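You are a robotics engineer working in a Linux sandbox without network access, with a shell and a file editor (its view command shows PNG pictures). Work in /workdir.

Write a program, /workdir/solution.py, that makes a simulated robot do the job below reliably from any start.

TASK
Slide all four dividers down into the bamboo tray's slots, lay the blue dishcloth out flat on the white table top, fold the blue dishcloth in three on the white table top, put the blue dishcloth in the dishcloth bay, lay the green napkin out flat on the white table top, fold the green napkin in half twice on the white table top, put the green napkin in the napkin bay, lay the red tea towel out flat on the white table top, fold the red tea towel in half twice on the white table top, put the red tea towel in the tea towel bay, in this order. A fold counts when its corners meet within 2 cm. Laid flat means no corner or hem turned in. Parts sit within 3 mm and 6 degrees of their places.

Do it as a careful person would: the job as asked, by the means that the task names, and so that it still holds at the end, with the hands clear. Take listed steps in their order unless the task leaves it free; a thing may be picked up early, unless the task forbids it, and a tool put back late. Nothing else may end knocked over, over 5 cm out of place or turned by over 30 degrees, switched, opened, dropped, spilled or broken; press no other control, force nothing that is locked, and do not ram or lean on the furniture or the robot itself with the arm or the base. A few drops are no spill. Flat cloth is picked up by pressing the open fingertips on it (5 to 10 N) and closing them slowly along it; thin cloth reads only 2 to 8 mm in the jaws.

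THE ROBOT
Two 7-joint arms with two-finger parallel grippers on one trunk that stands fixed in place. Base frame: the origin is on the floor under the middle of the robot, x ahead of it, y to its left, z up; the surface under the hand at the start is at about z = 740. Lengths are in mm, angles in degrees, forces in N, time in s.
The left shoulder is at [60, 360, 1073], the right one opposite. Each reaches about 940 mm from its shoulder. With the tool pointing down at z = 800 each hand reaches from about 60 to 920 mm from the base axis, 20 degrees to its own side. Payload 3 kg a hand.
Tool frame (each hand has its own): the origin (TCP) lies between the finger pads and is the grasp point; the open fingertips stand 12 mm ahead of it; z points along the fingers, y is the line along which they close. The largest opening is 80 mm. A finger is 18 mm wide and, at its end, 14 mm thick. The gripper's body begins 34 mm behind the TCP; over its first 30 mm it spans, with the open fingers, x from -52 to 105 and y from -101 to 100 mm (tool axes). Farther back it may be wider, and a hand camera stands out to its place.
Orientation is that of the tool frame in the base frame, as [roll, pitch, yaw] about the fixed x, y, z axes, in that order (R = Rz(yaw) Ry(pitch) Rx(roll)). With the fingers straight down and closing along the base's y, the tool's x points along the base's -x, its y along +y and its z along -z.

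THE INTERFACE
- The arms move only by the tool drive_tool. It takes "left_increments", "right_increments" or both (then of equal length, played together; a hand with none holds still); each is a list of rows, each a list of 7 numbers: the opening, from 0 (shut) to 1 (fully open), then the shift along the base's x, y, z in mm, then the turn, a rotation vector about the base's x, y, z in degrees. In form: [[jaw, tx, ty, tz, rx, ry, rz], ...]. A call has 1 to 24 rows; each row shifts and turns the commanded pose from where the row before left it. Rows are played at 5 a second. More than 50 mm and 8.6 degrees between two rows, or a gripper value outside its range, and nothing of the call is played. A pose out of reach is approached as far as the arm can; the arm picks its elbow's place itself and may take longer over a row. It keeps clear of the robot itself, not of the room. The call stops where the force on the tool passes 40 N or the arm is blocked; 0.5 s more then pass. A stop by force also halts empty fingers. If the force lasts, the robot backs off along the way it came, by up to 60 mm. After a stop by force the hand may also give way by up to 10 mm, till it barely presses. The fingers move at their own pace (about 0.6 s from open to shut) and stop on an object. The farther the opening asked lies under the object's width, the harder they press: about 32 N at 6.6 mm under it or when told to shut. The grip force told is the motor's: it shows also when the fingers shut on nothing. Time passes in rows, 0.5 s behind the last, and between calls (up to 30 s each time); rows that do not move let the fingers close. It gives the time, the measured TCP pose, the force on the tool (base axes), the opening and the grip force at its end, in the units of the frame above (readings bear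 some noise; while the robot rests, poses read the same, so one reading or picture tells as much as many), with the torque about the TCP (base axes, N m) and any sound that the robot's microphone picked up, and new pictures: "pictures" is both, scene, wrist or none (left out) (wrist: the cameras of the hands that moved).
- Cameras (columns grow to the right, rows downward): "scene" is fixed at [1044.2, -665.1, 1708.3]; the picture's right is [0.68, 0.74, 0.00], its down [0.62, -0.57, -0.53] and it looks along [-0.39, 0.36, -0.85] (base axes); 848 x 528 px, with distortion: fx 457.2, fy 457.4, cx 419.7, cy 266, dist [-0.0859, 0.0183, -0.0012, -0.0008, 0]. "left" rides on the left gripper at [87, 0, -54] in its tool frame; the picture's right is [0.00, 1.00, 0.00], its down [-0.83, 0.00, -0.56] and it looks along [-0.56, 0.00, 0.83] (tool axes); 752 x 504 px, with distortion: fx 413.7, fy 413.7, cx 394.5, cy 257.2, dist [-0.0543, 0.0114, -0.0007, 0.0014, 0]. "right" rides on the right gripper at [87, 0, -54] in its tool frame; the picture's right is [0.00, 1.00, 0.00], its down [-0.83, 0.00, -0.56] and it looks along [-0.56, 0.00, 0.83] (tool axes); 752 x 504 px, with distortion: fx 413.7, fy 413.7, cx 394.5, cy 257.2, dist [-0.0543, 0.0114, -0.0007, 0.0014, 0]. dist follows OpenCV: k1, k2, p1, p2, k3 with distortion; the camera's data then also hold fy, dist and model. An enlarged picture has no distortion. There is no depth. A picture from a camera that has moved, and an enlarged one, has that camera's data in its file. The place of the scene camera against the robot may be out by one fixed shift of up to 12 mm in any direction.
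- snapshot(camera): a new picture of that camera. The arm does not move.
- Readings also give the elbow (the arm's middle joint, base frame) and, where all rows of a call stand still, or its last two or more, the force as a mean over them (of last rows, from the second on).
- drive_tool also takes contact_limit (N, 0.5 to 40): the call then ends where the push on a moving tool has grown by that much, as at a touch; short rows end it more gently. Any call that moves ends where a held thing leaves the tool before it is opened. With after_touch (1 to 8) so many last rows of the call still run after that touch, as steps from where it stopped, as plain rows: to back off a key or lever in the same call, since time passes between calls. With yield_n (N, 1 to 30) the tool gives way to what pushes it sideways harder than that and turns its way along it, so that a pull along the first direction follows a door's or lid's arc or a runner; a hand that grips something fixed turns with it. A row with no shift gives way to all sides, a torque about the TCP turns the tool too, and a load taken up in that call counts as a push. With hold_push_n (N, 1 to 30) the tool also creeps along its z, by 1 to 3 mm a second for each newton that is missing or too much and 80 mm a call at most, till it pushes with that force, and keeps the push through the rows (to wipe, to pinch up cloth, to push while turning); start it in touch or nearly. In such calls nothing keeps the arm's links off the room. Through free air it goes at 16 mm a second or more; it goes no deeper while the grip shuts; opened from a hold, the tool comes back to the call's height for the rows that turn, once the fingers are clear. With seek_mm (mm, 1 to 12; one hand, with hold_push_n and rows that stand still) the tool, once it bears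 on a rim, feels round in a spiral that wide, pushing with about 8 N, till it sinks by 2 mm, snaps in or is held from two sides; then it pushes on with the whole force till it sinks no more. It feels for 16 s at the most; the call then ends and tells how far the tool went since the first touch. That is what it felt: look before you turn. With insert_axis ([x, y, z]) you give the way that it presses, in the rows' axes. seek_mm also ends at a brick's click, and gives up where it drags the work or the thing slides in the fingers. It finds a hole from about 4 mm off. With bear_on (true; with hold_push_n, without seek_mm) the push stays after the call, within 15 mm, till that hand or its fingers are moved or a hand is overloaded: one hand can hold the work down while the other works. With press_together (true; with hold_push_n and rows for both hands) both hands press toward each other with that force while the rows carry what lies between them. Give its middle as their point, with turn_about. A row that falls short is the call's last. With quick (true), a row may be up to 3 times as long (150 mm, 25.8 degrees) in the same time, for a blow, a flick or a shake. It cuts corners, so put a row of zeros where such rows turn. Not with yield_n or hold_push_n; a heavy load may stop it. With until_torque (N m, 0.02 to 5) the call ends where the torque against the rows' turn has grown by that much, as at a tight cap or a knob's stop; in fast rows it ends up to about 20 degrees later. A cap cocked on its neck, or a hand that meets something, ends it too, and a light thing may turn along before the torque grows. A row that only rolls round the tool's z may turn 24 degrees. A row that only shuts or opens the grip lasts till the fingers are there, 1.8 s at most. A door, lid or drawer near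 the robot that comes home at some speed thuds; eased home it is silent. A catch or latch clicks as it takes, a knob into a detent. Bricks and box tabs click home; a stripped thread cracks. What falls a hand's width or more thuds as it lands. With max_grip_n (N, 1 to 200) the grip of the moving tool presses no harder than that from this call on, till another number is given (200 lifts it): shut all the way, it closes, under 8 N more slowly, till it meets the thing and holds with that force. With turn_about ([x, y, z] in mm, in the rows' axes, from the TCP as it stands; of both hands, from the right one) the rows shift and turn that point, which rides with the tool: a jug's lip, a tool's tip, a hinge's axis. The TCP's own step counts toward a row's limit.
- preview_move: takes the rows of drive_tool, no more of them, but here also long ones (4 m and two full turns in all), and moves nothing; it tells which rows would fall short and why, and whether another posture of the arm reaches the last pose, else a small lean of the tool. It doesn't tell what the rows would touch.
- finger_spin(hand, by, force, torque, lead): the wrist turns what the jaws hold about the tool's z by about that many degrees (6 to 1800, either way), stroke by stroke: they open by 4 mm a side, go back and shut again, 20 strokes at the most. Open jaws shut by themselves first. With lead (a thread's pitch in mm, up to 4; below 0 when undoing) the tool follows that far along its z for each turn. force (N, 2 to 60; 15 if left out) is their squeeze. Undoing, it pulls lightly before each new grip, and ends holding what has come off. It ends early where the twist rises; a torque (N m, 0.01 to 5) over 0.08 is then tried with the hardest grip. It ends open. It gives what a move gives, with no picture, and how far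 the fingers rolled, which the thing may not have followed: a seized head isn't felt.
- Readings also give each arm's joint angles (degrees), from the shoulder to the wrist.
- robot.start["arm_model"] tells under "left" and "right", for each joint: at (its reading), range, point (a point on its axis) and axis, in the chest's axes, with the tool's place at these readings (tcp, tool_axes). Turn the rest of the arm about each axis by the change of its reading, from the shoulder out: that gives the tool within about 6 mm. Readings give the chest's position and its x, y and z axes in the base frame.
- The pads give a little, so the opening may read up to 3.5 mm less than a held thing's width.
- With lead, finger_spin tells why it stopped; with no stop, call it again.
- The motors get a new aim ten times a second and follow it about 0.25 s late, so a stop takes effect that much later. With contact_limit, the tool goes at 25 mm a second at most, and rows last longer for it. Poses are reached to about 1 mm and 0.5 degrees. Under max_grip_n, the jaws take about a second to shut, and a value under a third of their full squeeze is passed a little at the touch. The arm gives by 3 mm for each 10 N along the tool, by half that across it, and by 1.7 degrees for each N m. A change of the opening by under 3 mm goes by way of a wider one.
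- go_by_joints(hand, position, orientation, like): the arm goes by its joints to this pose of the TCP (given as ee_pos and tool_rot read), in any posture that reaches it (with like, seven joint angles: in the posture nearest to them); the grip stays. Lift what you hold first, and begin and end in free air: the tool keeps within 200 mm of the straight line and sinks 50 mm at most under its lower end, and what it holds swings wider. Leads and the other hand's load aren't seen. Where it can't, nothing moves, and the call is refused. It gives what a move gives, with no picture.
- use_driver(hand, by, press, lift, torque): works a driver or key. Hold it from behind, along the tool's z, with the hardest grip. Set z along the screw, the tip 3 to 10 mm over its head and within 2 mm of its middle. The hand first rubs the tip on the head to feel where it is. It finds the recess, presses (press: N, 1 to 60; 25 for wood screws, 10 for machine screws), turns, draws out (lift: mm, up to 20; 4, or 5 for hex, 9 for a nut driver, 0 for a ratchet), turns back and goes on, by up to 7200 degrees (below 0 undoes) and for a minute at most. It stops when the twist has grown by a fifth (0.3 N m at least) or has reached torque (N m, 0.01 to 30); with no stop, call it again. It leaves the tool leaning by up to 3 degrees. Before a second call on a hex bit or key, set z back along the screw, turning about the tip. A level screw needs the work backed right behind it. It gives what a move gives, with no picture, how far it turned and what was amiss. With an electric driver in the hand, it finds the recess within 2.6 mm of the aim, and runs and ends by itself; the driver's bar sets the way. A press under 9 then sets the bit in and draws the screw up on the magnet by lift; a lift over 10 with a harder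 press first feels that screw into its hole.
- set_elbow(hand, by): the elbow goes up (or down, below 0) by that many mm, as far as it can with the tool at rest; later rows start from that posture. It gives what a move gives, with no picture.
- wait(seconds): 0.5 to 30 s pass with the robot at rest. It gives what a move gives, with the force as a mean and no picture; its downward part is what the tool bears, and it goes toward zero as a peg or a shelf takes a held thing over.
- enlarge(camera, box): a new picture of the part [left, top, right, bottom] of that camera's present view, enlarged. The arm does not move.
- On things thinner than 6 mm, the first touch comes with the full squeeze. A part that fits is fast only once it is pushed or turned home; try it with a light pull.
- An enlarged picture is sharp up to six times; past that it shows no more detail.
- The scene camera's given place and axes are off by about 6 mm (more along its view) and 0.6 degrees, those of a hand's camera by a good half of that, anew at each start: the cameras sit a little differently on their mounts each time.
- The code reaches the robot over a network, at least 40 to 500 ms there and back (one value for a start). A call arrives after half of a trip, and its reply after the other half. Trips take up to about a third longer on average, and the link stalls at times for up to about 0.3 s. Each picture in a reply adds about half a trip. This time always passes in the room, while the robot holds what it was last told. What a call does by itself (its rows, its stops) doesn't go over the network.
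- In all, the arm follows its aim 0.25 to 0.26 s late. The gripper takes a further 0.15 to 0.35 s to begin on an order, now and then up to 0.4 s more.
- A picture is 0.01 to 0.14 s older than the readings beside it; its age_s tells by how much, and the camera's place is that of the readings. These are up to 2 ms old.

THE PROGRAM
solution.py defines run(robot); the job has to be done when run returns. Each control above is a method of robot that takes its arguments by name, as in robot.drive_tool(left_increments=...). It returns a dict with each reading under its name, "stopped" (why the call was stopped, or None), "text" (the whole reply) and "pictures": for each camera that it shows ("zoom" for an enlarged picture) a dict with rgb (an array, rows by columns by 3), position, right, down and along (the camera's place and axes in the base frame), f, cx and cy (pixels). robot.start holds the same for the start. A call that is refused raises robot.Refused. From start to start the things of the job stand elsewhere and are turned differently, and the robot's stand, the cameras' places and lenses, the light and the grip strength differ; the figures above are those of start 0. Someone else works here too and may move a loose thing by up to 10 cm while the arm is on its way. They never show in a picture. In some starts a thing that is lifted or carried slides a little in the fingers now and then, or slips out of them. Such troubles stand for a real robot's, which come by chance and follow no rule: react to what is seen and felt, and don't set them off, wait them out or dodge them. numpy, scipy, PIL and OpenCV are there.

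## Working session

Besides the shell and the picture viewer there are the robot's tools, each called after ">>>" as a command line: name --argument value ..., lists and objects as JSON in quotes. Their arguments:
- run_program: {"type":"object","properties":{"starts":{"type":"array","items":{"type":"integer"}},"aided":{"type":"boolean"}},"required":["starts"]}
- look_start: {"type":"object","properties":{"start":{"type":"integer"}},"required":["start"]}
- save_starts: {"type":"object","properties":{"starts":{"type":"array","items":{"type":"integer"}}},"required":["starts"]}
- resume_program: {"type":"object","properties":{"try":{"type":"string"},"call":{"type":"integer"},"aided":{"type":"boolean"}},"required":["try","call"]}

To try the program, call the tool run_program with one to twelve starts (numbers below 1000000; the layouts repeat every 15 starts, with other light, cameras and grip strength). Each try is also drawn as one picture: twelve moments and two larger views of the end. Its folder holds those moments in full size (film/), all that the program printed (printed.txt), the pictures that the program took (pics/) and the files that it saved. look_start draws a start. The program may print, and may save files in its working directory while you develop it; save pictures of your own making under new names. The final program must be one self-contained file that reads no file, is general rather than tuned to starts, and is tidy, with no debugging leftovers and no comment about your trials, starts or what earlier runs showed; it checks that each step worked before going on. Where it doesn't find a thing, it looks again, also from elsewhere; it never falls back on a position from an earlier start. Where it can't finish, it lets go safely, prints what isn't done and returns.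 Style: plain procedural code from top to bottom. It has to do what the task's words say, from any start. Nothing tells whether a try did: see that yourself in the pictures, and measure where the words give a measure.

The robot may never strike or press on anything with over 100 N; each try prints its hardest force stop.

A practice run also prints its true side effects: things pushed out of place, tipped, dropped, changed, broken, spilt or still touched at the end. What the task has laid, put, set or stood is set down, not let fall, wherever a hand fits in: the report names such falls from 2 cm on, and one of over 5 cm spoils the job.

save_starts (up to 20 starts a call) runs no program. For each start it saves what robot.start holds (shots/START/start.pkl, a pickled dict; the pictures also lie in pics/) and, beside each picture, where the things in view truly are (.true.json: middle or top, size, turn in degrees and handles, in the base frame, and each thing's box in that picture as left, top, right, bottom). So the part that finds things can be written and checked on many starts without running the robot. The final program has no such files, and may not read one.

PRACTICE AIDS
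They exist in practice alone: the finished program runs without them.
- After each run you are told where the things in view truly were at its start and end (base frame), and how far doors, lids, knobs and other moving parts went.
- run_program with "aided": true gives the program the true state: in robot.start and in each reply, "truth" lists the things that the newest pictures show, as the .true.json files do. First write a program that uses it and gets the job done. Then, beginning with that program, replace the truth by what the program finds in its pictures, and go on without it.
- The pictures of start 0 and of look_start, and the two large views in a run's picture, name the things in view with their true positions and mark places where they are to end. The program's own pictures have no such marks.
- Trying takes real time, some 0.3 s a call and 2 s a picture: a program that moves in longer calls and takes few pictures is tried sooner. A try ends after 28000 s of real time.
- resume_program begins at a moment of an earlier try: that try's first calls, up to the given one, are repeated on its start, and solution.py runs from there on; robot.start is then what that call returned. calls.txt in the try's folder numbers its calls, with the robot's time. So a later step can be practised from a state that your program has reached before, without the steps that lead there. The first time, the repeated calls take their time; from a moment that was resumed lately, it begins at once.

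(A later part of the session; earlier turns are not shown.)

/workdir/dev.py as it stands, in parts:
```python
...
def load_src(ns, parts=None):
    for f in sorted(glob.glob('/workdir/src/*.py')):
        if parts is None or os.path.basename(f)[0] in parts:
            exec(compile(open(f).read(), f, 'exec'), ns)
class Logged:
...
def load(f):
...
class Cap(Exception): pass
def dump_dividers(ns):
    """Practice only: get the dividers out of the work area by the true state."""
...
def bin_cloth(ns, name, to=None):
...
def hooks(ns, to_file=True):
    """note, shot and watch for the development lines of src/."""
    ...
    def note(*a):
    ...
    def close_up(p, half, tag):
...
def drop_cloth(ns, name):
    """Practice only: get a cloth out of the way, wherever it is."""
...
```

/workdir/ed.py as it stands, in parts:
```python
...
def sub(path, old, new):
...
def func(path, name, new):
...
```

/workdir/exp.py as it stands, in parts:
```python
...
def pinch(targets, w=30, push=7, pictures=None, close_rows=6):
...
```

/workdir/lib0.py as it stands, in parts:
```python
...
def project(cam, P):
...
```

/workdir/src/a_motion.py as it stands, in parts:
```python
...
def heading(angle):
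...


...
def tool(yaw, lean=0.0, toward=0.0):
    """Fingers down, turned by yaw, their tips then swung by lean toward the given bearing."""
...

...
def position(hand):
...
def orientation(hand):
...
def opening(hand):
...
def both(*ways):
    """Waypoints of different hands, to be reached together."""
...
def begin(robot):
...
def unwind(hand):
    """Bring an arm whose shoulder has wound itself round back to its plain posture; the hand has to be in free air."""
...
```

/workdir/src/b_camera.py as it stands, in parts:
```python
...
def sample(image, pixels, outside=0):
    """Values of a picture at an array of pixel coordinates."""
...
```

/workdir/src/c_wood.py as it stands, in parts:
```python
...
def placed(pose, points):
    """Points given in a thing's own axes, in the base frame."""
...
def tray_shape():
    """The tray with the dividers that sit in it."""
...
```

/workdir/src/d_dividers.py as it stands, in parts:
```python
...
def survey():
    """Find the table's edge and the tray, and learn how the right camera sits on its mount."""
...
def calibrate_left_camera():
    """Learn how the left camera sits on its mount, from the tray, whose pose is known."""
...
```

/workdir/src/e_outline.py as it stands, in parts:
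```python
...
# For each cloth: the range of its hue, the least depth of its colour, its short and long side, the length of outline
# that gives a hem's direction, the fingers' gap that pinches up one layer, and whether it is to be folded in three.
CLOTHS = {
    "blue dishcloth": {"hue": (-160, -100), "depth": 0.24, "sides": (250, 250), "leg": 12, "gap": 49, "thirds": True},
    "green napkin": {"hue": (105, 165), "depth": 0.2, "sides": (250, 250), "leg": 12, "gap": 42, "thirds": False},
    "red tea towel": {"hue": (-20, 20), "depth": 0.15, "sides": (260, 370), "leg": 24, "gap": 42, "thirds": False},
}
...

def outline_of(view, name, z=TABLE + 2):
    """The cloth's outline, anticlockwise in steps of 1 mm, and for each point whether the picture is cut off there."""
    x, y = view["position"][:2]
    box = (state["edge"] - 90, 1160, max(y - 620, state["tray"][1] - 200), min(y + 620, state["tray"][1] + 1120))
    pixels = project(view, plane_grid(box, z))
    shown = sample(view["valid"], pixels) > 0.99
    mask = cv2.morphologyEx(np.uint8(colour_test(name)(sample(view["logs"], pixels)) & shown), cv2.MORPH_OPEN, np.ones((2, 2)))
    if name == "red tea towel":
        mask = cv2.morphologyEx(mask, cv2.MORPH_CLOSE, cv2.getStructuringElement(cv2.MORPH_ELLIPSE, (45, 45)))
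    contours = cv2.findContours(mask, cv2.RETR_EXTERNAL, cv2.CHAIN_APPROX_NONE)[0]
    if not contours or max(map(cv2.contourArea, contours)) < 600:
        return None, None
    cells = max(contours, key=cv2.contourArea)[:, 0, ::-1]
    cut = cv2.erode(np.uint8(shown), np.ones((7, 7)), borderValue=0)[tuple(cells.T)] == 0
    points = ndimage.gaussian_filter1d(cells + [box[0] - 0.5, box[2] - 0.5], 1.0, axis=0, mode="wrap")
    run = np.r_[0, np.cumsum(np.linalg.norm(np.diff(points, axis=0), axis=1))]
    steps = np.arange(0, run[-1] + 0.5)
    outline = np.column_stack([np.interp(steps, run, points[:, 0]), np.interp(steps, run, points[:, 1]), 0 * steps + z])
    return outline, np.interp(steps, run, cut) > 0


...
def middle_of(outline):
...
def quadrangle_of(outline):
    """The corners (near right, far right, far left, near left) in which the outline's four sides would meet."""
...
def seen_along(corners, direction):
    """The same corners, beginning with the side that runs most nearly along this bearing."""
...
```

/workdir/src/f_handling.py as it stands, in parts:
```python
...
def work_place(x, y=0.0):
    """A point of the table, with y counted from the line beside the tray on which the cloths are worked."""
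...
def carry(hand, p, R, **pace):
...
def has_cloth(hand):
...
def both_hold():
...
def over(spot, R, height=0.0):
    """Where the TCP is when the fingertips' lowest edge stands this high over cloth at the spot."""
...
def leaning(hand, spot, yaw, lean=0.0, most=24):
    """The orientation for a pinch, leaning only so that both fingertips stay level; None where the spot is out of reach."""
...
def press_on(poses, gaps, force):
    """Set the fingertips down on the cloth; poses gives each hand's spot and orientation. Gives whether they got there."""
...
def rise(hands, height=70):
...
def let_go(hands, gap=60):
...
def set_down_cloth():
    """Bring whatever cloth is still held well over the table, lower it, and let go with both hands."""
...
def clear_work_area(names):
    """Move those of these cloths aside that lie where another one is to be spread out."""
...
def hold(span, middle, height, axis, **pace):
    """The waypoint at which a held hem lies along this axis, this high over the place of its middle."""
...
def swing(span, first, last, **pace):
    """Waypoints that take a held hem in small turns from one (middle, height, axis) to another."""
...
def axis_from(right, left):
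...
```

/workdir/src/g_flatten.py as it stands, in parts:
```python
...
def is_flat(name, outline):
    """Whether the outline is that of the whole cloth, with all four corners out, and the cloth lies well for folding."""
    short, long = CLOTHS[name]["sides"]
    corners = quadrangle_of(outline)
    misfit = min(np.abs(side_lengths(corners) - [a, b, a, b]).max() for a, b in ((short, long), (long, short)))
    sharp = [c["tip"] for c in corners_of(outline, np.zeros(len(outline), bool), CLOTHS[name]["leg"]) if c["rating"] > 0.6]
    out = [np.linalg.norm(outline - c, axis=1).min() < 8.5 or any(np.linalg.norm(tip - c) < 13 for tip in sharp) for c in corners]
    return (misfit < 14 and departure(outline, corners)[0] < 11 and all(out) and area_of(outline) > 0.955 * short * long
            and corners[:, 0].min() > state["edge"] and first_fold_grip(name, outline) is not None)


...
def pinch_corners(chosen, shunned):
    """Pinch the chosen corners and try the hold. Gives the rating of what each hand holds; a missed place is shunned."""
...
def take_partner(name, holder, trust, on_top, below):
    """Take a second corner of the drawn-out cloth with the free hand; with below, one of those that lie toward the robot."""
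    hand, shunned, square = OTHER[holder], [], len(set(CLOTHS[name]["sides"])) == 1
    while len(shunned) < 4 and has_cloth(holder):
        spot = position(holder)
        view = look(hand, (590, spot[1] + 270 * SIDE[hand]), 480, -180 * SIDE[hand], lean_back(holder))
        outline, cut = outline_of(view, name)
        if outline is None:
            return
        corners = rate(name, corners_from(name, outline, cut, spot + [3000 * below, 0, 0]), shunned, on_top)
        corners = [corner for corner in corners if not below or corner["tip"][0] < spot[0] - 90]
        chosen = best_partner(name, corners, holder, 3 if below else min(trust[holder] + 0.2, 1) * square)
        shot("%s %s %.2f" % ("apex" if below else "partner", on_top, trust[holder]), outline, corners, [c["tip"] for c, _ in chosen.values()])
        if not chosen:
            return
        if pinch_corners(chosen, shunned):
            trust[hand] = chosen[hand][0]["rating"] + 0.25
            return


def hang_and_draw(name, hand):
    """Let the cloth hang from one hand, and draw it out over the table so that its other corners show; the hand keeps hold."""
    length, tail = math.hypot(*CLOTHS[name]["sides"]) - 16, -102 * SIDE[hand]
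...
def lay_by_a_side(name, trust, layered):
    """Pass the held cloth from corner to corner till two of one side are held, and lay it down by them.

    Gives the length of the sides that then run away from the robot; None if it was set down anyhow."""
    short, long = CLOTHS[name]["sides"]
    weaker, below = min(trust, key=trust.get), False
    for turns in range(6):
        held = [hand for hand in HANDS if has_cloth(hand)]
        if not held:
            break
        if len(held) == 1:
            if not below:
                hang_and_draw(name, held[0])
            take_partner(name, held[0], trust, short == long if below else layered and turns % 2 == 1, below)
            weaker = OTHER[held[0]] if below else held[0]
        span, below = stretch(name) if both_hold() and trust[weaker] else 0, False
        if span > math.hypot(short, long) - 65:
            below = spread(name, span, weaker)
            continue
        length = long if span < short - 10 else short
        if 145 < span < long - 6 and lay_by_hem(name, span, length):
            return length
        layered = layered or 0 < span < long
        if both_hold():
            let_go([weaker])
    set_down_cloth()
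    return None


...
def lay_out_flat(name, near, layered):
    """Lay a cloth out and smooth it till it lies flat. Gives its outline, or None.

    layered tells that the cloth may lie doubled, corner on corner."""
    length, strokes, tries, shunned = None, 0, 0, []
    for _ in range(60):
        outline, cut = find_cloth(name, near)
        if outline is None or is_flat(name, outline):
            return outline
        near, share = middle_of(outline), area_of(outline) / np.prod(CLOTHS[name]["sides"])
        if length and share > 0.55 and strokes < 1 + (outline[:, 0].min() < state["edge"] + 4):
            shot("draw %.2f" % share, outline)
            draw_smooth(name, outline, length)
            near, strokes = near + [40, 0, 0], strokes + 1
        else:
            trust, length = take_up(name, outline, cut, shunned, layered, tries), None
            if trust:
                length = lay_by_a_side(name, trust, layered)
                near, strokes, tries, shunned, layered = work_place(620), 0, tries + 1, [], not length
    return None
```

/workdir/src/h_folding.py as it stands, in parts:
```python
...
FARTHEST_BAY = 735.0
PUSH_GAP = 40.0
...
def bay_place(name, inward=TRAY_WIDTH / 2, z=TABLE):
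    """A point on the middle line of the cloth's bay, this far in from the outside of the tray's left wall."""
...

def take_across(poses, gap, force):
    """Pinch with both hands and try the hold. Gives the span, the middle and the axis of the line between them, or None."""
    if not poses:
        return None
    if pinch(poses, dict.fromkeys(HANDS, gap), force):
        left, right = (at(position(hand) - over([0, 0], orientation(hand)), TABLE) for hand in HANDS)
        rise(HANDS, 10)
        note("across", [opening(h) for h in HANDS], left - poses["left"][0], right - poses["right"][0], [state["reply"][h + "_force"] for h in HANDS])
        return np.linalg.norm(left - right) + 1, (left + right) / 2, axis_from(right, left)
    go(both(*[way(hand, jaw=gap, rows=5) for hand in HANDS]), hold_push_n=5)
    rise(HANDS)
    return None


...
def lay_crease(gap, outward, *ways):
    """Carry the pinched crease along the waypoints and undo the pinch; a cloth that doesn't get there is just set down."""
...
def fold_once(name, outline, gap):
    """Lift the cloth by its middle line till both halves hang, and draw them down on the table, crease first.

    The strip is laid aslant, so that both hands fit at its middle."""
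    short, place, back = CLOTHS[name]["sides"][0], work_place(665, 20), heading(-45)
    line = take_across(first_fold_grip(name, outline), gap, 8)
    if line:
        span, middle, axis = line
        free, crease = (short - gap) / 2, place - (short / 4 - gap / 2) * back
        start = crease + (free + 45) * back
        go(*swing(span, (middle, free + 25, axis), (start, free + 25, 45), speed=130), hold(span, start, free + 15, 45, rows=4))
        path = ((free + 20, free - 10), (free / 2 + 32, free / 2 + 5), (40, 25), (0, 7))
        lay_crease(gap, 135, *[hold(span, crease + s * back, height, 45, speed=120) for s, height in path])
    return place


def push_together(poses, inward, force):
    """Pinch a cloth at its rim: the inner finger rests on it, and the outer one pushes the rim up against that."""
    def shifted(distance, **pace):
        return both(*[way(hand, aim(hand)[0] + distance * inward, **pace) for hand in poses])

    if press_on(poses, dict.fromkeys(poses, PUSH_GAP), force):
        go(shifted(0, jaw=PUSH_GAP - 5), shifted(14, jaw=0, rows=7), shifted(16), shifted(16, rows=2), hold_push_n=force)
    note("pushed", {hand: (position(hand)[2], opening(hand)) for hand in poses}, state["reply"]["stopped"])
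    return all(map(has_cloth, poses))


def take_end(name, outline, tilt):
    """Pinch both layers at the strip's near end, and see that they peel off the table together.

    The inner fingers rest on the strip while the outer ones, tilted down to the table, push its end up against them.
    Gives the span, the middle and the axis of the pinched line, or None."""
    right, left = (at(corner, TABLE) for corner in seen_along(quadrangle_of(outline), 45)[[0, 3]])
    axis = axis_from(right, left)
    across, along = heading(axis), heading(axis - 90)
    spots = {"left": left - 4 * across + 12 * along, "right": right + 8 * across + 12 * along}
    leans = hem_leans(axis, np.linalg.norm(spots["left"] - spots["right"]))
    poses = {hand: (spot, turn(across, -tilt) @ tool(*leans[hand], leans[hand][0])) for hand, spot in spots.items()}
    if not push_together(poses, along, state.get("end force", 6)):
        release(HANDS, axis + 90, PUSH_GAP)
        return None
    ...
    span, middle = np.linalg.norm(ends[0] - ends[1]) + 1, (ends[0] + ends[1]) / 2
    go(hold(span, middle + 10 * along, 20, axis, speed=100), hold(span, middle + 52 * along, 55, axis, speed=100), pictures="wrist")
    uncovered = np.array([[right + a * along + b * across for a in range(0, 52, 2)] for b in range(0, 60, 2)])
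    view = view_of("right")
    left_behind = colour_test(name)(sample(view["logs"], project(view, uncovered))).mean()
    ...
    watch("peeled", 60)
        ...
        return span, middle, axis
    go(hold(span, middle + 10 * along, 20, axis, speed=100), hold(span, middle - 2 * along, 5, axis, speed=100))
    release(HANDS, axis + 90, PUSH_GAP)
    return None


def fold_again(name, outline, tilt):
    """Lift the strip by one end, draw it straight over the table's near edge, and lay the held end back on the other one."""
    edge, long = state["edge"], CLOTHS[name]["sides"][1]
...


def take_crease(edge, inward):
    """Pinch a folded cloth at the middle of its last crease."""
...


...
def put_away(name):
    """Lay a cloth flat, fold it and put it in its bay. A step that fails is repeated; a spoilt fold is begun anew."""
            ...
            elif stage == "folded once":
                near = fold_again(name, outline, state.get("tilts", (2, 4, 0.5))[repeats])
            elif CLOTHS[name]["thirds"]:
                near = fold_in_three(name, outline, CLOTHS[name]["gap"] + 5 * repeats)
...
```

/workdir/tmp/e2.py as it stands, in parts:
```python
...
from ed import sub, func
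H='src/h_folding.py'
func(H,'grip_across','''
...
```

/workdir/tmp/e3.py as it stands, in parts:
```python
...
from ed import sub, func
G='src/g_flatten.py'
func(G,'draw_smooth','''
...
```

```bash
cd /workdir; cp -r src old/src_1250; cat ed.py; cat > tmp/e1.py <<'E'
import sys; sys.path.insert(0,'/workdir')
from ed import sub, func
H='src/h_folding.py'; G='src/g_flatten.py'; E='src/e_outline.py'
sub(E,'''    if name == "red tea towel":
        mask =''','''    if name == "red tea towel":
        mask[sample(divider_mask(view), pixels) > 0] = 0
        mask =''')
sub(E,'''def outline_of(''','''def divider_mask(view):
    """The pixels that show the dividers in the tray, whose wood can pass for red."""
    mask = np.zeros(view["valid"].shape, np.uint8)
    for box, _ in tray_shape()[len(TRAY):]:
        corners = placed(state["tray"], list(itertools.product(*(np.reshape(box, (3, 2)) + [-3, 3]))))
        cv2.fillConvexPoly(mask, cv2.convexHull(np.int32(project(view, corners))), 1)
    return mask


def outline_of(''')
sub(G,'''        if pinch_corners(chosen, shunned):
            trust[hand] = chosen[hand][0]["rating"] + 0.25
            return
''','''        if pinch_corners(chosen, shunned):
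            if not (below and len(shunned) < 2 and CLOTHS[name]["one layer"] < opening(hand) < CLOTHS[name]["one layer"] + 1.5):
                trust[hand] = chosen[hand][0]["rating"] + 0.25
                return
            shunned.append(chosen[hand][0]["tip"])
            let_go([hand])
''')
sub(E,'''the fingers' gap that pinches up one layer, and whether''','''the fingers' gap that pinches up one layer, the most that the jaws read on that, and whether''')
sub(E,'''"gap": 49, ''','''"gap": 49, "one layer": 12, ''')
sub(E,'''"leg": 12, "gap": 42, ''','''"leg": 12, "gap": 42, "one layer": 2.35, ''')
sub(E,'''"leg": 24, "gap": 42, ''','''"leg": 24, "gap": 42, "one layer": 12, ''')
sub(G,'''    weaker, below = min(trust, key=trust.get), False
    for turns in range(6):
        held = [hand for hand in HANDS if has_cloth(hand)]
        if not held:
            break
''','''    weaker, below, alone = min(trust, key=trust.get), False, 0
    for turns in range(8):
        held = [hand for hand in HANDS if has_cloth(hand)]
        if not held or alone > 1:
            break
''')
sub(G,'''            weaker = OTHER[held[0]] if below else held[0]
''','''            weaker = OTHER[held[0]] if below else held[0]
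            alone = 0 if both_hold() else alone + (not below)
''')
sub(G,'''strokes < 1 + (outline[:, 0].min() < state["edge"] + 4):''','''strokes < 1 + (outline[:, 0].min() < state["edge"] + 4) * (1 + 2 * (share > 0.97)):''')
func(H,'take_across','''def fingertips(hand):
    """The spot of the table over which the fingertips' lowest edge stands, at that edge's height over a cloth."""
    return position(hand) - over([0, 0], orientation(hand)) + TABLE * UP


def take_across(poses, gap, force):
    """Pinch with both hands and try the hold. Gives the span, the middle and the axis of the line between them, or None."""
    if not poses:
        return None
    if pinch(poses, dict.fromkeys(HANDS, gap), force):
        left, right = (at(fingertips(hand), TABLE) for hand in HANDS)
        rise(HANDS, 10)
        note("across", [opening(h) for h in HANDS], left - poses["left"][0], right - poses["right"][0], [state["reply"][h + "_force"] for h in HANDS])
        if both_hold():
            return np.linalg.norm(left - right) + 1, (left + right) / 2, axis_from(right, left)
        rise(HANDS, -8)
    go(both(*[way(hand, jaw=gap, rows=5) for hand in HANDS]), hold_push_n=5)
    rise(HANDS)
    return None
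''')
sub(H,'''    short, place, back = CLOTHS[name]["sides"][0], work_place(665, 20), heading(-45)
''','''    short, long = CLOTHS[name]["sides"]
    place, back = work_place(600 + long / 6, 10), heading(-45)
''')
sub(H,'(40, 25), (0, 7))','(40, 25), (0, 8))')
func(H,'push_together','''def push_together(poses, inward, force, drag=0):
    """Pinch a cloth at its rim: the inner finger rests on it, and the outer one pushes the rim up against that."""
    def shifted(distance, part=0.0, share=None, **pace):
        drags = {hand: drag * (hand == "right") for hand in poses}
        return both(*[way(hand, aim(hand)[0] + (distance + part * drags[hand]) * inward, jaw=None if share is None else share * (PUSH_GAP - drags[hand]), **pace) for hand in poses])

    if press_on(poses, dict.fromkeys(poses, PUSH_GAP), force):
        if drag:
            go(shifted(0, 1, rows=4), shifted(0, 0.5, 1, rows=3), shifted(0, 0.5), shifted(0, 0.5, 0.8), shifted(14, 0, 0, rows=4), shifted(16), shifted(16, rows=2), hold_push_n=force)
        else:
            go(shifted(0, 0, 7 / 8), shifted(14, 0, 0, rows=7), shifted(16), shifted(16, rows=2), hold_push_n=force)
    note("pushed", {hand: (position(hand)[2], opening(hand)) for hand in poses}, state["reply"]["stopped"])
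    return all(map(has_cloth, poses))
''')
sub(H,'left - 4 * across + 12 * along, "right": right + 8 * across','left - 4 * across + 12 * along, "right": right + 10 * across')
sub(H,'push_together(poses, along, state.get("end force", 6))','push_together(poses, along, 12, 21)')
sub(H,'''    go(hold(span, middle + 10 * along, 20, axis, speed=100), hold(span, middle + 52 * along, 55, axis, speed=100), pictures="wrist")
    uncovered = np.array([[right + a * along + b * across for a in range(0, 52, 2)] for b in range(0, 60, 2)])
''','''    go(hold(span, middle + 2 * along, 8, axis, speed=100), hold(span, middle + 16 * along, 14, axis, speed=100), pictures="wrist")
    uncovered = np.array([[right + a * along + b * across for a in range(0, 24, 2)] for b in range(0, 34, 2)])
''')
sub(H,'''    go(hold(span, middle + 10 * along, 20, axis, speed=100), hold(span, middle - 2 * along, 5, axis, speed=100))
''','''    go(hold(span, middle - 2 * along, 5, axis, speed=100))
''')
sub(H,'def fold_again(name, outline, tilt):','def fold_by_end(name, outline, tilt):')
sub(H,'''def take_crease(''','''def take_ridge(outline, gap):
    """Take a strip across its middle, with both of its layers in both hands.

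    The left hand pinches the crease and raises a ridge from there; the right one shuts on that ridge at the open side.
    Gives the span, the middle and the axis of the line between the hands, or None."""
    corners = seen_along(quadrangle_of(outline), 45)
    right, left = at(corners[:2].mean(0), TABLE), at(corners[2:].mean(0), TABLE)
    axis = axis_from(right, left)
    crease, hem = left - 6 * heading(axis), left - state.get("apart", 104) * heading(axis)
    lean = state.get("pinch lean", 8)
    R = leaning("left", crease, axis - 180, lean)
    if R is None or not pinch({"left": (crease, R)}, {"left": gap}, 8):
        let_go(["left"], gap)
        return None
    astride = tool(axis, 22, axis)
    unwind("right")
    go(carry("right", over(hem - 60 * heading(axis), astride, 90), astride, jaw=80, speed=450),
       carry("right", over(hem, astride, 9), astride, speed=150))
    watch("ridge 0", 0)
    last, tilt = state.get("lift", 60), state.get("tilt", 30)
    for height in (last / 3, last * 2 / 3, last, last + 14, last + 28):
        R = tool(axis - 180, lean + tilt * min(height / last, 1), axis - 180)
        go(carry("left", over(crease, R, height), R, speed=80))
        watch("ridge %d" % height, 0)
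        if height >= last:
            go(way("right", jaw=0, rows=6), way("right", rows=2))
            note("ridge", height, [opening(h) for h in HANDS], fingertips("left") - crease, fingertips("right") - hem, state["reply"]["stopped"])
            watch("shut", 0)
            if both_hold():
                return np.linalg.norm(fingertips("left") - fingertips("right")) - 2, (crease + hem) / 2, axis
            go(way("right", jaw=80))
    set_down_cloth()
    return None


def fold_again(name, outline, gap):
    """Lift the strip by its middle, and draw both halves over the table's near edge, which lays them on one another."""
    edge, long = state["edge"], CLOTHS[name]["sides"][1]
    crease = work_place(np.clip(bay_place(name)[0], edge + long / 2 + 50, FARTHEST_BAY - 15))
    line = take_ridge(outline, gap)
    if line:
        span, middle, axis = line
        height, brink = (long - gap) / 2 + 25, work_place(edge - 115)
        go(*swing(span, (middle, height, axis), (work_place(580), height, 90), speed=130))
        watch("lifted", 80)
        lay_crease(gap, 0, hold(span, brink, height, 90, speed=200), hold(span, brink, 10, 90, speed=200), hold(span, brink, 10, 90, rows=2),
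                   hold(span, work_place(edge - 35), 9, 90, speed=100), hold(span, work_place(edge + 25), 8, 90, speed=60),
                   hold(span, work_place(edge + 60), 10, 90, speed=130), hold(span, crease, 9, 90, speed=130))
    state["facing"] = 180
    return crease - [long / 4, 0, 0]


def take_crease(''')
sub(H,'''                near = fold_again(name, outline, state.get("tilts", (2, 4, 0.5))[repeats])
''','''                near = fold_by_end(name, outline, (2, 3, 1)[repeats]) if state.get("by end") else fold_again(name, outline, 50 + 7 * repeats)
''')
E
python3 tmp/e1.py
cat > exp12.py <<'E'
import sys, time, os, traceback
sys.path.insert(0, '/workdir')
import dev, rs
dev.load_src(globals()); dev.hooks(globals())
plain_shot, plain_watch = shot, watch
class Done(Exception): pass
def one_wrist(tag, hand='right'):
    state['w'] = state.get('w', 0) + 1
    im = state['robot'].snapshot(camera=hand)['pictures'][hand]['rgb'][60:, 110:660, ::-1].copy()
    cv2.putText(im, '%s %s %.1f %.1f' % (state['k'], tag, opening('left'), opening('right')), (5, 40), 0, 0.8, (0, 0, 255), 2)
    cv2.imwrite('w%02d.png' % state['w'], im)
def watch(tag, half):
    if tag.startswith('ridge') or tag in ('shut', 'peeled', 'lifted', 'hung'): one_wrist(tag)
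    if tag.startswith('ridge') and int(tag.split()[1]) > 50: plain_watch('lifted', 55)
    plain_watch(tag, half)
def shot(tag, outline, corners=(), marks=(), fold=False):
    plain_shot(tag, outline, corners, marks, fold)
    if fold and outline is not None:
        if not tag.startswith('crumpled'):
            close_up(middle_of(outline), 0.62 * np.ptp(outline, axis=0).max() + 40, 't')
        if tag in ('folded once > crumpled', 'flat > crumpled'): raise Done()
        state['robot'].cap = max(state['robot'].cap, min(state['robot'].now + 60, 520)) if not tag.endswith(('crumpled', 'bay', 'folded')) else state['robot'].cap
plain_fits = fits_size
def fits_size(outline, width, length, slack):
    return plain_fits(outline, width, length, 2.2 if length > 2 * width - 5 else slack)
def run(robot):
    robot = dev.Logged(robot); begin(robot)
    k = state['k'] = int(os.getcwd().split('start')[-1])
    names = list(CLOTHS); order = [names[1 + k % 2], names[2 - k % 2]]
    state['watched'] = ('hung', 'lifted'); state['close ups'] = True
    state['by end'] = k % 12 in (1, 6, 10)
    state['lift'], state['tilt'] = ((60, 30), (75, 34), (60, 20))[k // 2 % 3]
    try:
        survey(); state['home'] = state['tray'].copy()
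        dev.dump_dividers(globals())
        calibrate_left_camera()
        dev.bin_cloth(globals(), names[0])
        robot.cap = 400
        for j, name in enumerate(order):
            if robot.now > 300 and j: break
            note('CLOTH', name)
            clear_work_area(order[j + 1:])
            try:
                note('RESULT', name, put_away(name))
            except Done:
                if robot.now < 280: dev.drop_cloth(globals(), name)
                else: break
    except dev.Cap:
        note('CAPPED')
    except Exception:
        note(traceback.format_exc())
E
cp exp12.py solution.py; cat fake4.py; python3 fake4.py 1 -455 | tail -30; python3 fake4.py 2 -555 | tail -12; ls shots/0 shots/0/pics
```

```text
import re
def sub(path, old, new):
    t=open(path).read(); assert t.count(old)==1,(path,old[:60],t.count(old)); open(path,'w').write(t.replace(old,new))
def func(path, name, new):
    t=open(path).read()
    m=re.search(r'^def %s\(.*?(?=^\n\n(?:def |# |[A-Z])|\Z)'%name,t,re.S|re.M); assert m,(name)
    open(path,'w').write(t[:m.start()]+new.strip('\n')+'\n'+t[m.end():])
"""Kinematic dry run of the cloth stage on scripted outlines: catches crashes, rows out of reach and hands too close."""
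import sys, os, glob, fake, numpy as np, dev, cv2
from scipy.spatial.transform import Rotation
os.makedirs('/workdir/tmp/dry', exist_ok=True); os.chdir('/workdir/tmp/dry')
ns = {}; dev.load_src(ns); dev.hooks(ns, False); st = ns['state']; h_ = ns['heading']
name = list(ns['CLOTHS'])[int(sys.argv[1])]; ty = float(sys.argv[2]); portrait = len(sys.argv) > 3
f = fake.Fake('/workdir/runs/027_start90', 0, lambda s, h: 3.0); d = f.drive_tool
taut = []
def drive(**kw):
    if kw.get('contact_limit') == 2.5:
        want = taut.pop(0); now = f.r['left_ee_pos'][1] - f.r['right_ee_pos'][1]; e = (want + 8 - now) / 2
        kw['left_increments'] = [[0, 0, e / 4, 0, 0, 0, 0]] * 4; kw['right_increments'] = [[0, 0, -e / 4, 0, 0, 0, 0]] * 4
    for h in ('left', 'right'):
        p = np.array(f.r[h + '_ee_pos']); R = Rotation.from_euler('xyz', f.r[h + '_tool_rot'], degrees=True); worst = (0,); lean = (0,); low = (999,)
        for row in kw.get(h + '_increments', []):
            p = p + row[1:4]; R = Rotation.from_rotvec(row[4:], degrees=True) * R; M = R.as_matrix()
            m = ns['reach_margin'](h, p, M); l = round(np.degrees(np.arccos(np.clip(-M[2, 2], -1, 1))))
            if m < worst[0]: worst = (m, p.round(), l)
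            if l > lean[0] and row[0] == 0: lean = (l, p.round())
            z = min((p + M @ c)[2] for c in [(x, y, -34) for x in (-32, 32) for y in (-100, 100)] + [(105, y, -34) for y in (-30, 30)])
            if z < low[0]: low = (round(z), p.round(), l)
        if worst[0] < -2: print('   OUT OF REACH', h, worst, sys._getframe(2).f_code.co_name)
        if lean[0] > 30: print('   lean', h, lean, sys._getframe(2).f_code.co_name)
        if low[0] < 755: print('   LOW BODY', h, low, sys._getframe(2).f_code.co_name)
    kw.pop('pictures', None); r = d(**kw); r['left_force'] = r['right_force'] = [0, 0, 7.]
    if kw.get('contact_limit') == 2.5: r['stopped'] = 'taut'
    return r
f.drive_tool = drive; f.wait = lambda **kw: f.r
ns['begin'](f); st.update(edge=460, tray=np.array([752, ty, 740, 0, 0, 0.]), filled=[0, 1, 2, 3]); st['way round'] = 1; st['home'] = st['tray'].copy()
y0 = ns['work_place'](0)[1]
def poly(q):
    q = [np.array([*p[:2], 742.]) for p in q]; n = len(q)
    if np.cross(q[1] - q[0], q[2] - q[1])[2] < 0: q = q[::-1]
    o = np.vstack([np.linspace(q[i], q[(i + 1) % n], int(np.linalg.norm(q[i] - q[(i + 1) % n])), endpoint=False) for i in range(n)])
    return ns['ndimage'].gaussian_filter1d(o, 1.5, axis=0, mode='wrap'), np.zeros(len(o), bool)
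def rect(c, a, la, lb):
    return poly([np.array([*c, 742.]) + sa * la / 2 * h_(a) + sb * lb / 2 * h_(a + 90) for sa, sb in ((-1, -1), (1, -1), (1, 1), (-1, 1))])
a, b = ns['CLOTHS'][name]['sides']; D = np.hypot(a, b); A, B = (b, a) if portrait else (a, b)
def holder(): return [h for h in ns['HANDS'] if ns['has_cloth'](h)][0]
def kite():
    h = holder(); p = ns['position'](h); t = -102 * ns['SIDE'][h]
    return poly([p, p + (D - 20) * h_(t), p + (a - 15) * h_(t + 35 * ns['SIDE'][h])])
def apex():
    h = holder(); p = ns['position'](h); t = -90 * ns['SIDE'][h]
    return poly([p, p + (D - 40) * h_(t), p + (b - 20) * h_(t - np.degrees(np.arctan2(a, b)) * ns['SIDE'][h])])
taut += [D - 40, B - 35]
line = min(ns['bay_place'](name)[0], 735)
script = [lambda: rect((700, y0 + 300), 20, 110, 130), kite, apex, lambda: rect((455 + (A - 50) / 2, y0), 0, A - 50, B),
          lambda: rect(((533 if name[0] == 'b' else 473 if portrait else 492) + A / 2, y0), 1, A, B)]
if name[0] == 'b': script += [lambda: rect((575, y0), 0, 85, 250)] * 2 + [lambda: rect(ns['bay_place'](name)[:2], 0, 85, 250)]
else: script += [lambda: rect((665, y0 + 20), 45, b, a / 2)] + [lambda: rect((670 - b / 4, y0), 0, b / 2, a / 2)] * 2 + [lambda: rect(ns['bay_place'](name)[:2], 90, b / 2, a / 2)]
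it = iter(script); ns['outline_of'] = lambda *a: next(it)(); ns['view_of'] = lambda h: None; ns['locate_tray'] = lambda: 1
ns["holds"] = lambda *a: True; ns["sample"] = lambda *a: np.zeros((3, 3, 3)); ns["project"] = lambda *a: 0; ns["view_of"] = lambda h: {"logs": 0}; ns["share_on_table"] = lambda *a: 1.0
print(ns['put_away'](name), f.r['right_ee_pos'], st['tray'])
[ 0] shot 1 take 0 0.23 area 14295 at [700. 350.] [110. 130. 110. 130.] [0.6 0.8]
[ 0] pinch {'left': [60, 761.0, 3.0]}
[ 0] held {'left': [3.0, 0]}
[ 0] shot 2 partner False 0.99 area 22477 at [740.9  40.5] [134.1 331.5 134.1 331.5] [ 66.4 109.2]
[ 0] pinch {'right': [60, 763.0, 3.0]}
[ 0] held {'right': [3.0, 18]}
[ 0] stretched 227 314 [3.0, 3.0] taut
[ 0] shot 3 apex True 1.00 area 25495 at [713.7  49.6] [165.7 313.6 174.7  78.3] [37.8  1.1]
[ 0] pinch {'left': [42, 761.0, 3.0]}
[ 0] held {'left': [3.0, 0]}
[ 0] shot 4 apex True 1.00 area 49996 at [555.  50.] [200. 250. 200. 250.] [0.6 0.8]
[ 0] pinch {'left': [42, 761.0, 3.0]}
[ 0] held {'left': [3.0, 0]}
[ 0] shot 5 apex True 1.00 area 62496 at [617.  50.] [250. 250. 250. 250.] [0.6 0.8]
[ 0] pinch {'left': [42, 761.0, 3.0]}
[ 0] held {'left': [3.0, 0]}
[ 0] stretched 262 215 [3.0, 3.0] taut
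   lean right (32, array([ 880.,  -57., 1000.])) lay_by_hem
[ 0] covered 1.0 True
[ 0] shot 6 take 1 0.50 area 31245 at [665.  70.] [125. 250. 125. 250.] [0.6 0.8]
[ 0] pinch {'left': [60, 761.0, 3.0], 'right': [60, 761.0, 3.0]}
[ 0] held {'left': [3.0, 0], 'right': [3.0, 0]}
   lean left (31, array([854.,  14., 866.])) lay_crease
[ 0] down [[3.0, [0, 0, 7.0]], [3.0, [0, 0, 7.0]]] 
[ 0] shot 6 flat > folded once area 48095 at [665. -30.] [130. 370. 130. 370.] [0.6 0.8]
[ 0] pinch {'left': [50, 762.1, 3.0]}
   lean left (38, array([623.,  12., 818.])) take_ridge
[ 0] ridge 60 [3.0, 3.0] [ 0. -0. 60.] [ 0. -0.  9.] None
   lean left (35, array([623.,  12., 836.])) fold_again
[ 0] down [[3.0, [0, 0, 7.0]], [3.0, [0, 0, 7.0]]] 
[ 0] shot 7 folded once > folded area 24046 at [577.5 -50. ] [185. 130. 185. 130.] [0.6 0.8]
[ 0] pushed {'right': [761.0, 3.0]} None
[ 0] shot 8 folded > in its bay area 24046 at [ 735. -555.] [130. 185. 130. 185.] [0.6 0.8]
in its bay [693.6, -555.0, 1046.4] [ 585. -555.  740.    0.    0.    0.]
shots/0:
pics
start.pkl

shots/0/pics:
000_left.json
000_left.png
000_left.true.json
000_right.json
000_right.png
000_right.true.json
000_scene.json
000_scene.png
000_scene.true.jsonTraceback (most recent call last):
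  File "/workdir/fake4.py", line 54, in <module>
    print(ns['put_away'](name), f.r['right_ee_pos'], st['tray'])
          ~~~~~~~~~~~~~~^^^^^^
  File "/workdir/src/h_folding.py", line 291, in put_away
    outline = lay_out_flat(name, near, setbacks > 0)
  File "/workdir/src/g_flatten.py", line 327, in lay_out_flat
    length = lay_by_a_side(name, trust, layered)
  File "/workdir/src/g_flatten.py", line 265, in lay_by_a_side
    span, below = stretch(name) if both_hold() and trust[weaker] else 0, False
                  ~~~~~~~^^^^^^
  File "/workdir/src/g_flatten.py", line 199, in stretch
    go(both(*[way(hand, aim(hand)[0] + SIDE[hand] * more * heading(90), speed=25) for hand in HANDS]), contact_limit=2.5)
    ~~^^^^^^^^^^^^^^^^^^^^^^^^^^^^^^^^^^^^^^^^^^^^^^^^^^^^^^^^^^^^^^^^^^^^^^^^^^^^^^^^^^^^^^^^^^^^^^^^^^^^^^^^^^^^^^^^^^^
  File "/workdir/src/a_motion.py", line 138, in go
    reply = take_reply(state["robot"].drive_tool(**arguments, **options, **({"quick": True} if quick else {})))
                       ~~~~~~~~~~~~~~~~~~~~~~~~~^^^^^^^^^^^^^^^^^^^^^^^^^^^^^^^^^^^^^^^^^^^^^^^^^^^^^^^^^^^^^^
  File "/workdir/fake4.py", line 11, in drive
    want = taut.pop(0); now = f.r['left_ee_pos'][1] - f.r['right_ee_pos'][1]; e = (want + 8 - now) / 2
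IndexError: pop from empty list
```

```bash
cd /workdir; sed -i "s/lambda s, h: 3.0)/lambda s, h: 2.0)/; s/^print(ns\['put_away'\]/st['by end'] = bool(os.environ.get('END'))\nprint(ns['put_away']/" fake4.py; python3 fake4.py 1 -455 | tail -11; END=1 python3 fake4.py 2 -455 | tail -9; cat > tmp/t_mask.py <<'E'
import sys; sys.path.insert(0,'/workdir')
import dev, numpy as np, pickle
ns={}; dev.load_src(ns); st=ns['state']
st.update(edge=460, tray=np.array([752,-455,740,0,0,0.]), filled=[0,1,2,3]); st['way round']=1
cam=dev.load('shots/0/pics/000_left.png'); v=ns['make_view'](cam, np.ones(cam['rgb'].shape[:2],bool))
print(ns['divider_mask'](v).sum(), ns['outline_of'](v,'red tea towel')[0] is None)
cam=dev.load('shots/0/pics/000_scene.png'); v=ns['make_view'](cam, np.ones(cam['rgb'].shape[:2],bool))
print(ns['divider_mask'](v).sum())
E
python3 tmp/t_mask.py
```

```text
[ 0] down [[2.0, [0, 0, 7.0]], [2.0, [0, 0, 7.0]]] 
[ 0] shot 6 flat > folded once area 31245 at [665.  70.] [125. 250. 125. 250.] [0.6 0.8]
[ 0] pinch {'left': [50, 762.2, 2.0]}
   lean left (38, array([625., 110., 818.])) take_ridge
[ 0] ridge 60 [2.0, 2.0] [ 0.1 -0.1 60. ] [-0.  0.  9.] None
   lean left (34, array([625., 110., 831.])) fold_again
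[ 0] down [[2.0, [0, 0, 7.0]], [2.0, [0, 0, 7.0]]] 
[ 0] shot 7 folded once > folded area 15621 at [607.5  50. ] [125. 125. 125. 125.] [0.6 0.8]
[ 0] pushed {'right': [761.0, 2.0]} None
[ 0] shot 8 folded > in its bay area 15621 at [ 725. -455.] [125. 125. 125. 125.] [0.6 0.8]
in its bay [683.6, -455.0, 1046.4] [ 752. -455.  740.    0.    0.    0.]
[ 0] down [[2.0, [0, 0, 7.0]], [2.0, [0, 0, 7.0]]] 
[ 0] shot 6 flat > folded once area 48095 at [665.  70.] [130. 370. 130. 370.] [0.6 0.8]
[ 0] pushed {'left': [763.0, 2.0], 'right': [762.4, 2.0]} None
[ 0] end 2 116.99 [array([11.3, 11.3,  0. ]), array([11.3, 11.3,  0. ])] [2.0, 2.0] left behind 0.0
[ 0] down [[2.0, [0, 0, 7.0]], [2.0, [0, 0, 7.0]]] 
[ 0] shot 7 folded once > folded area 24046 at [577.5  50. ] [185. 130. 185. 130.] [0.6 0.8]
[ 0] pushed {'right': [761.0, 2.0]} None
[ 0] shot 8 folded > in its bay area 24046 at [ 735. -455.] [130. 185. 130. 185.] [0.6 0.8]
in its bay [693.6, -455.0, 1046.4] [ 585. -455.  740.    0.    0.    0.]
123 False
8352
```

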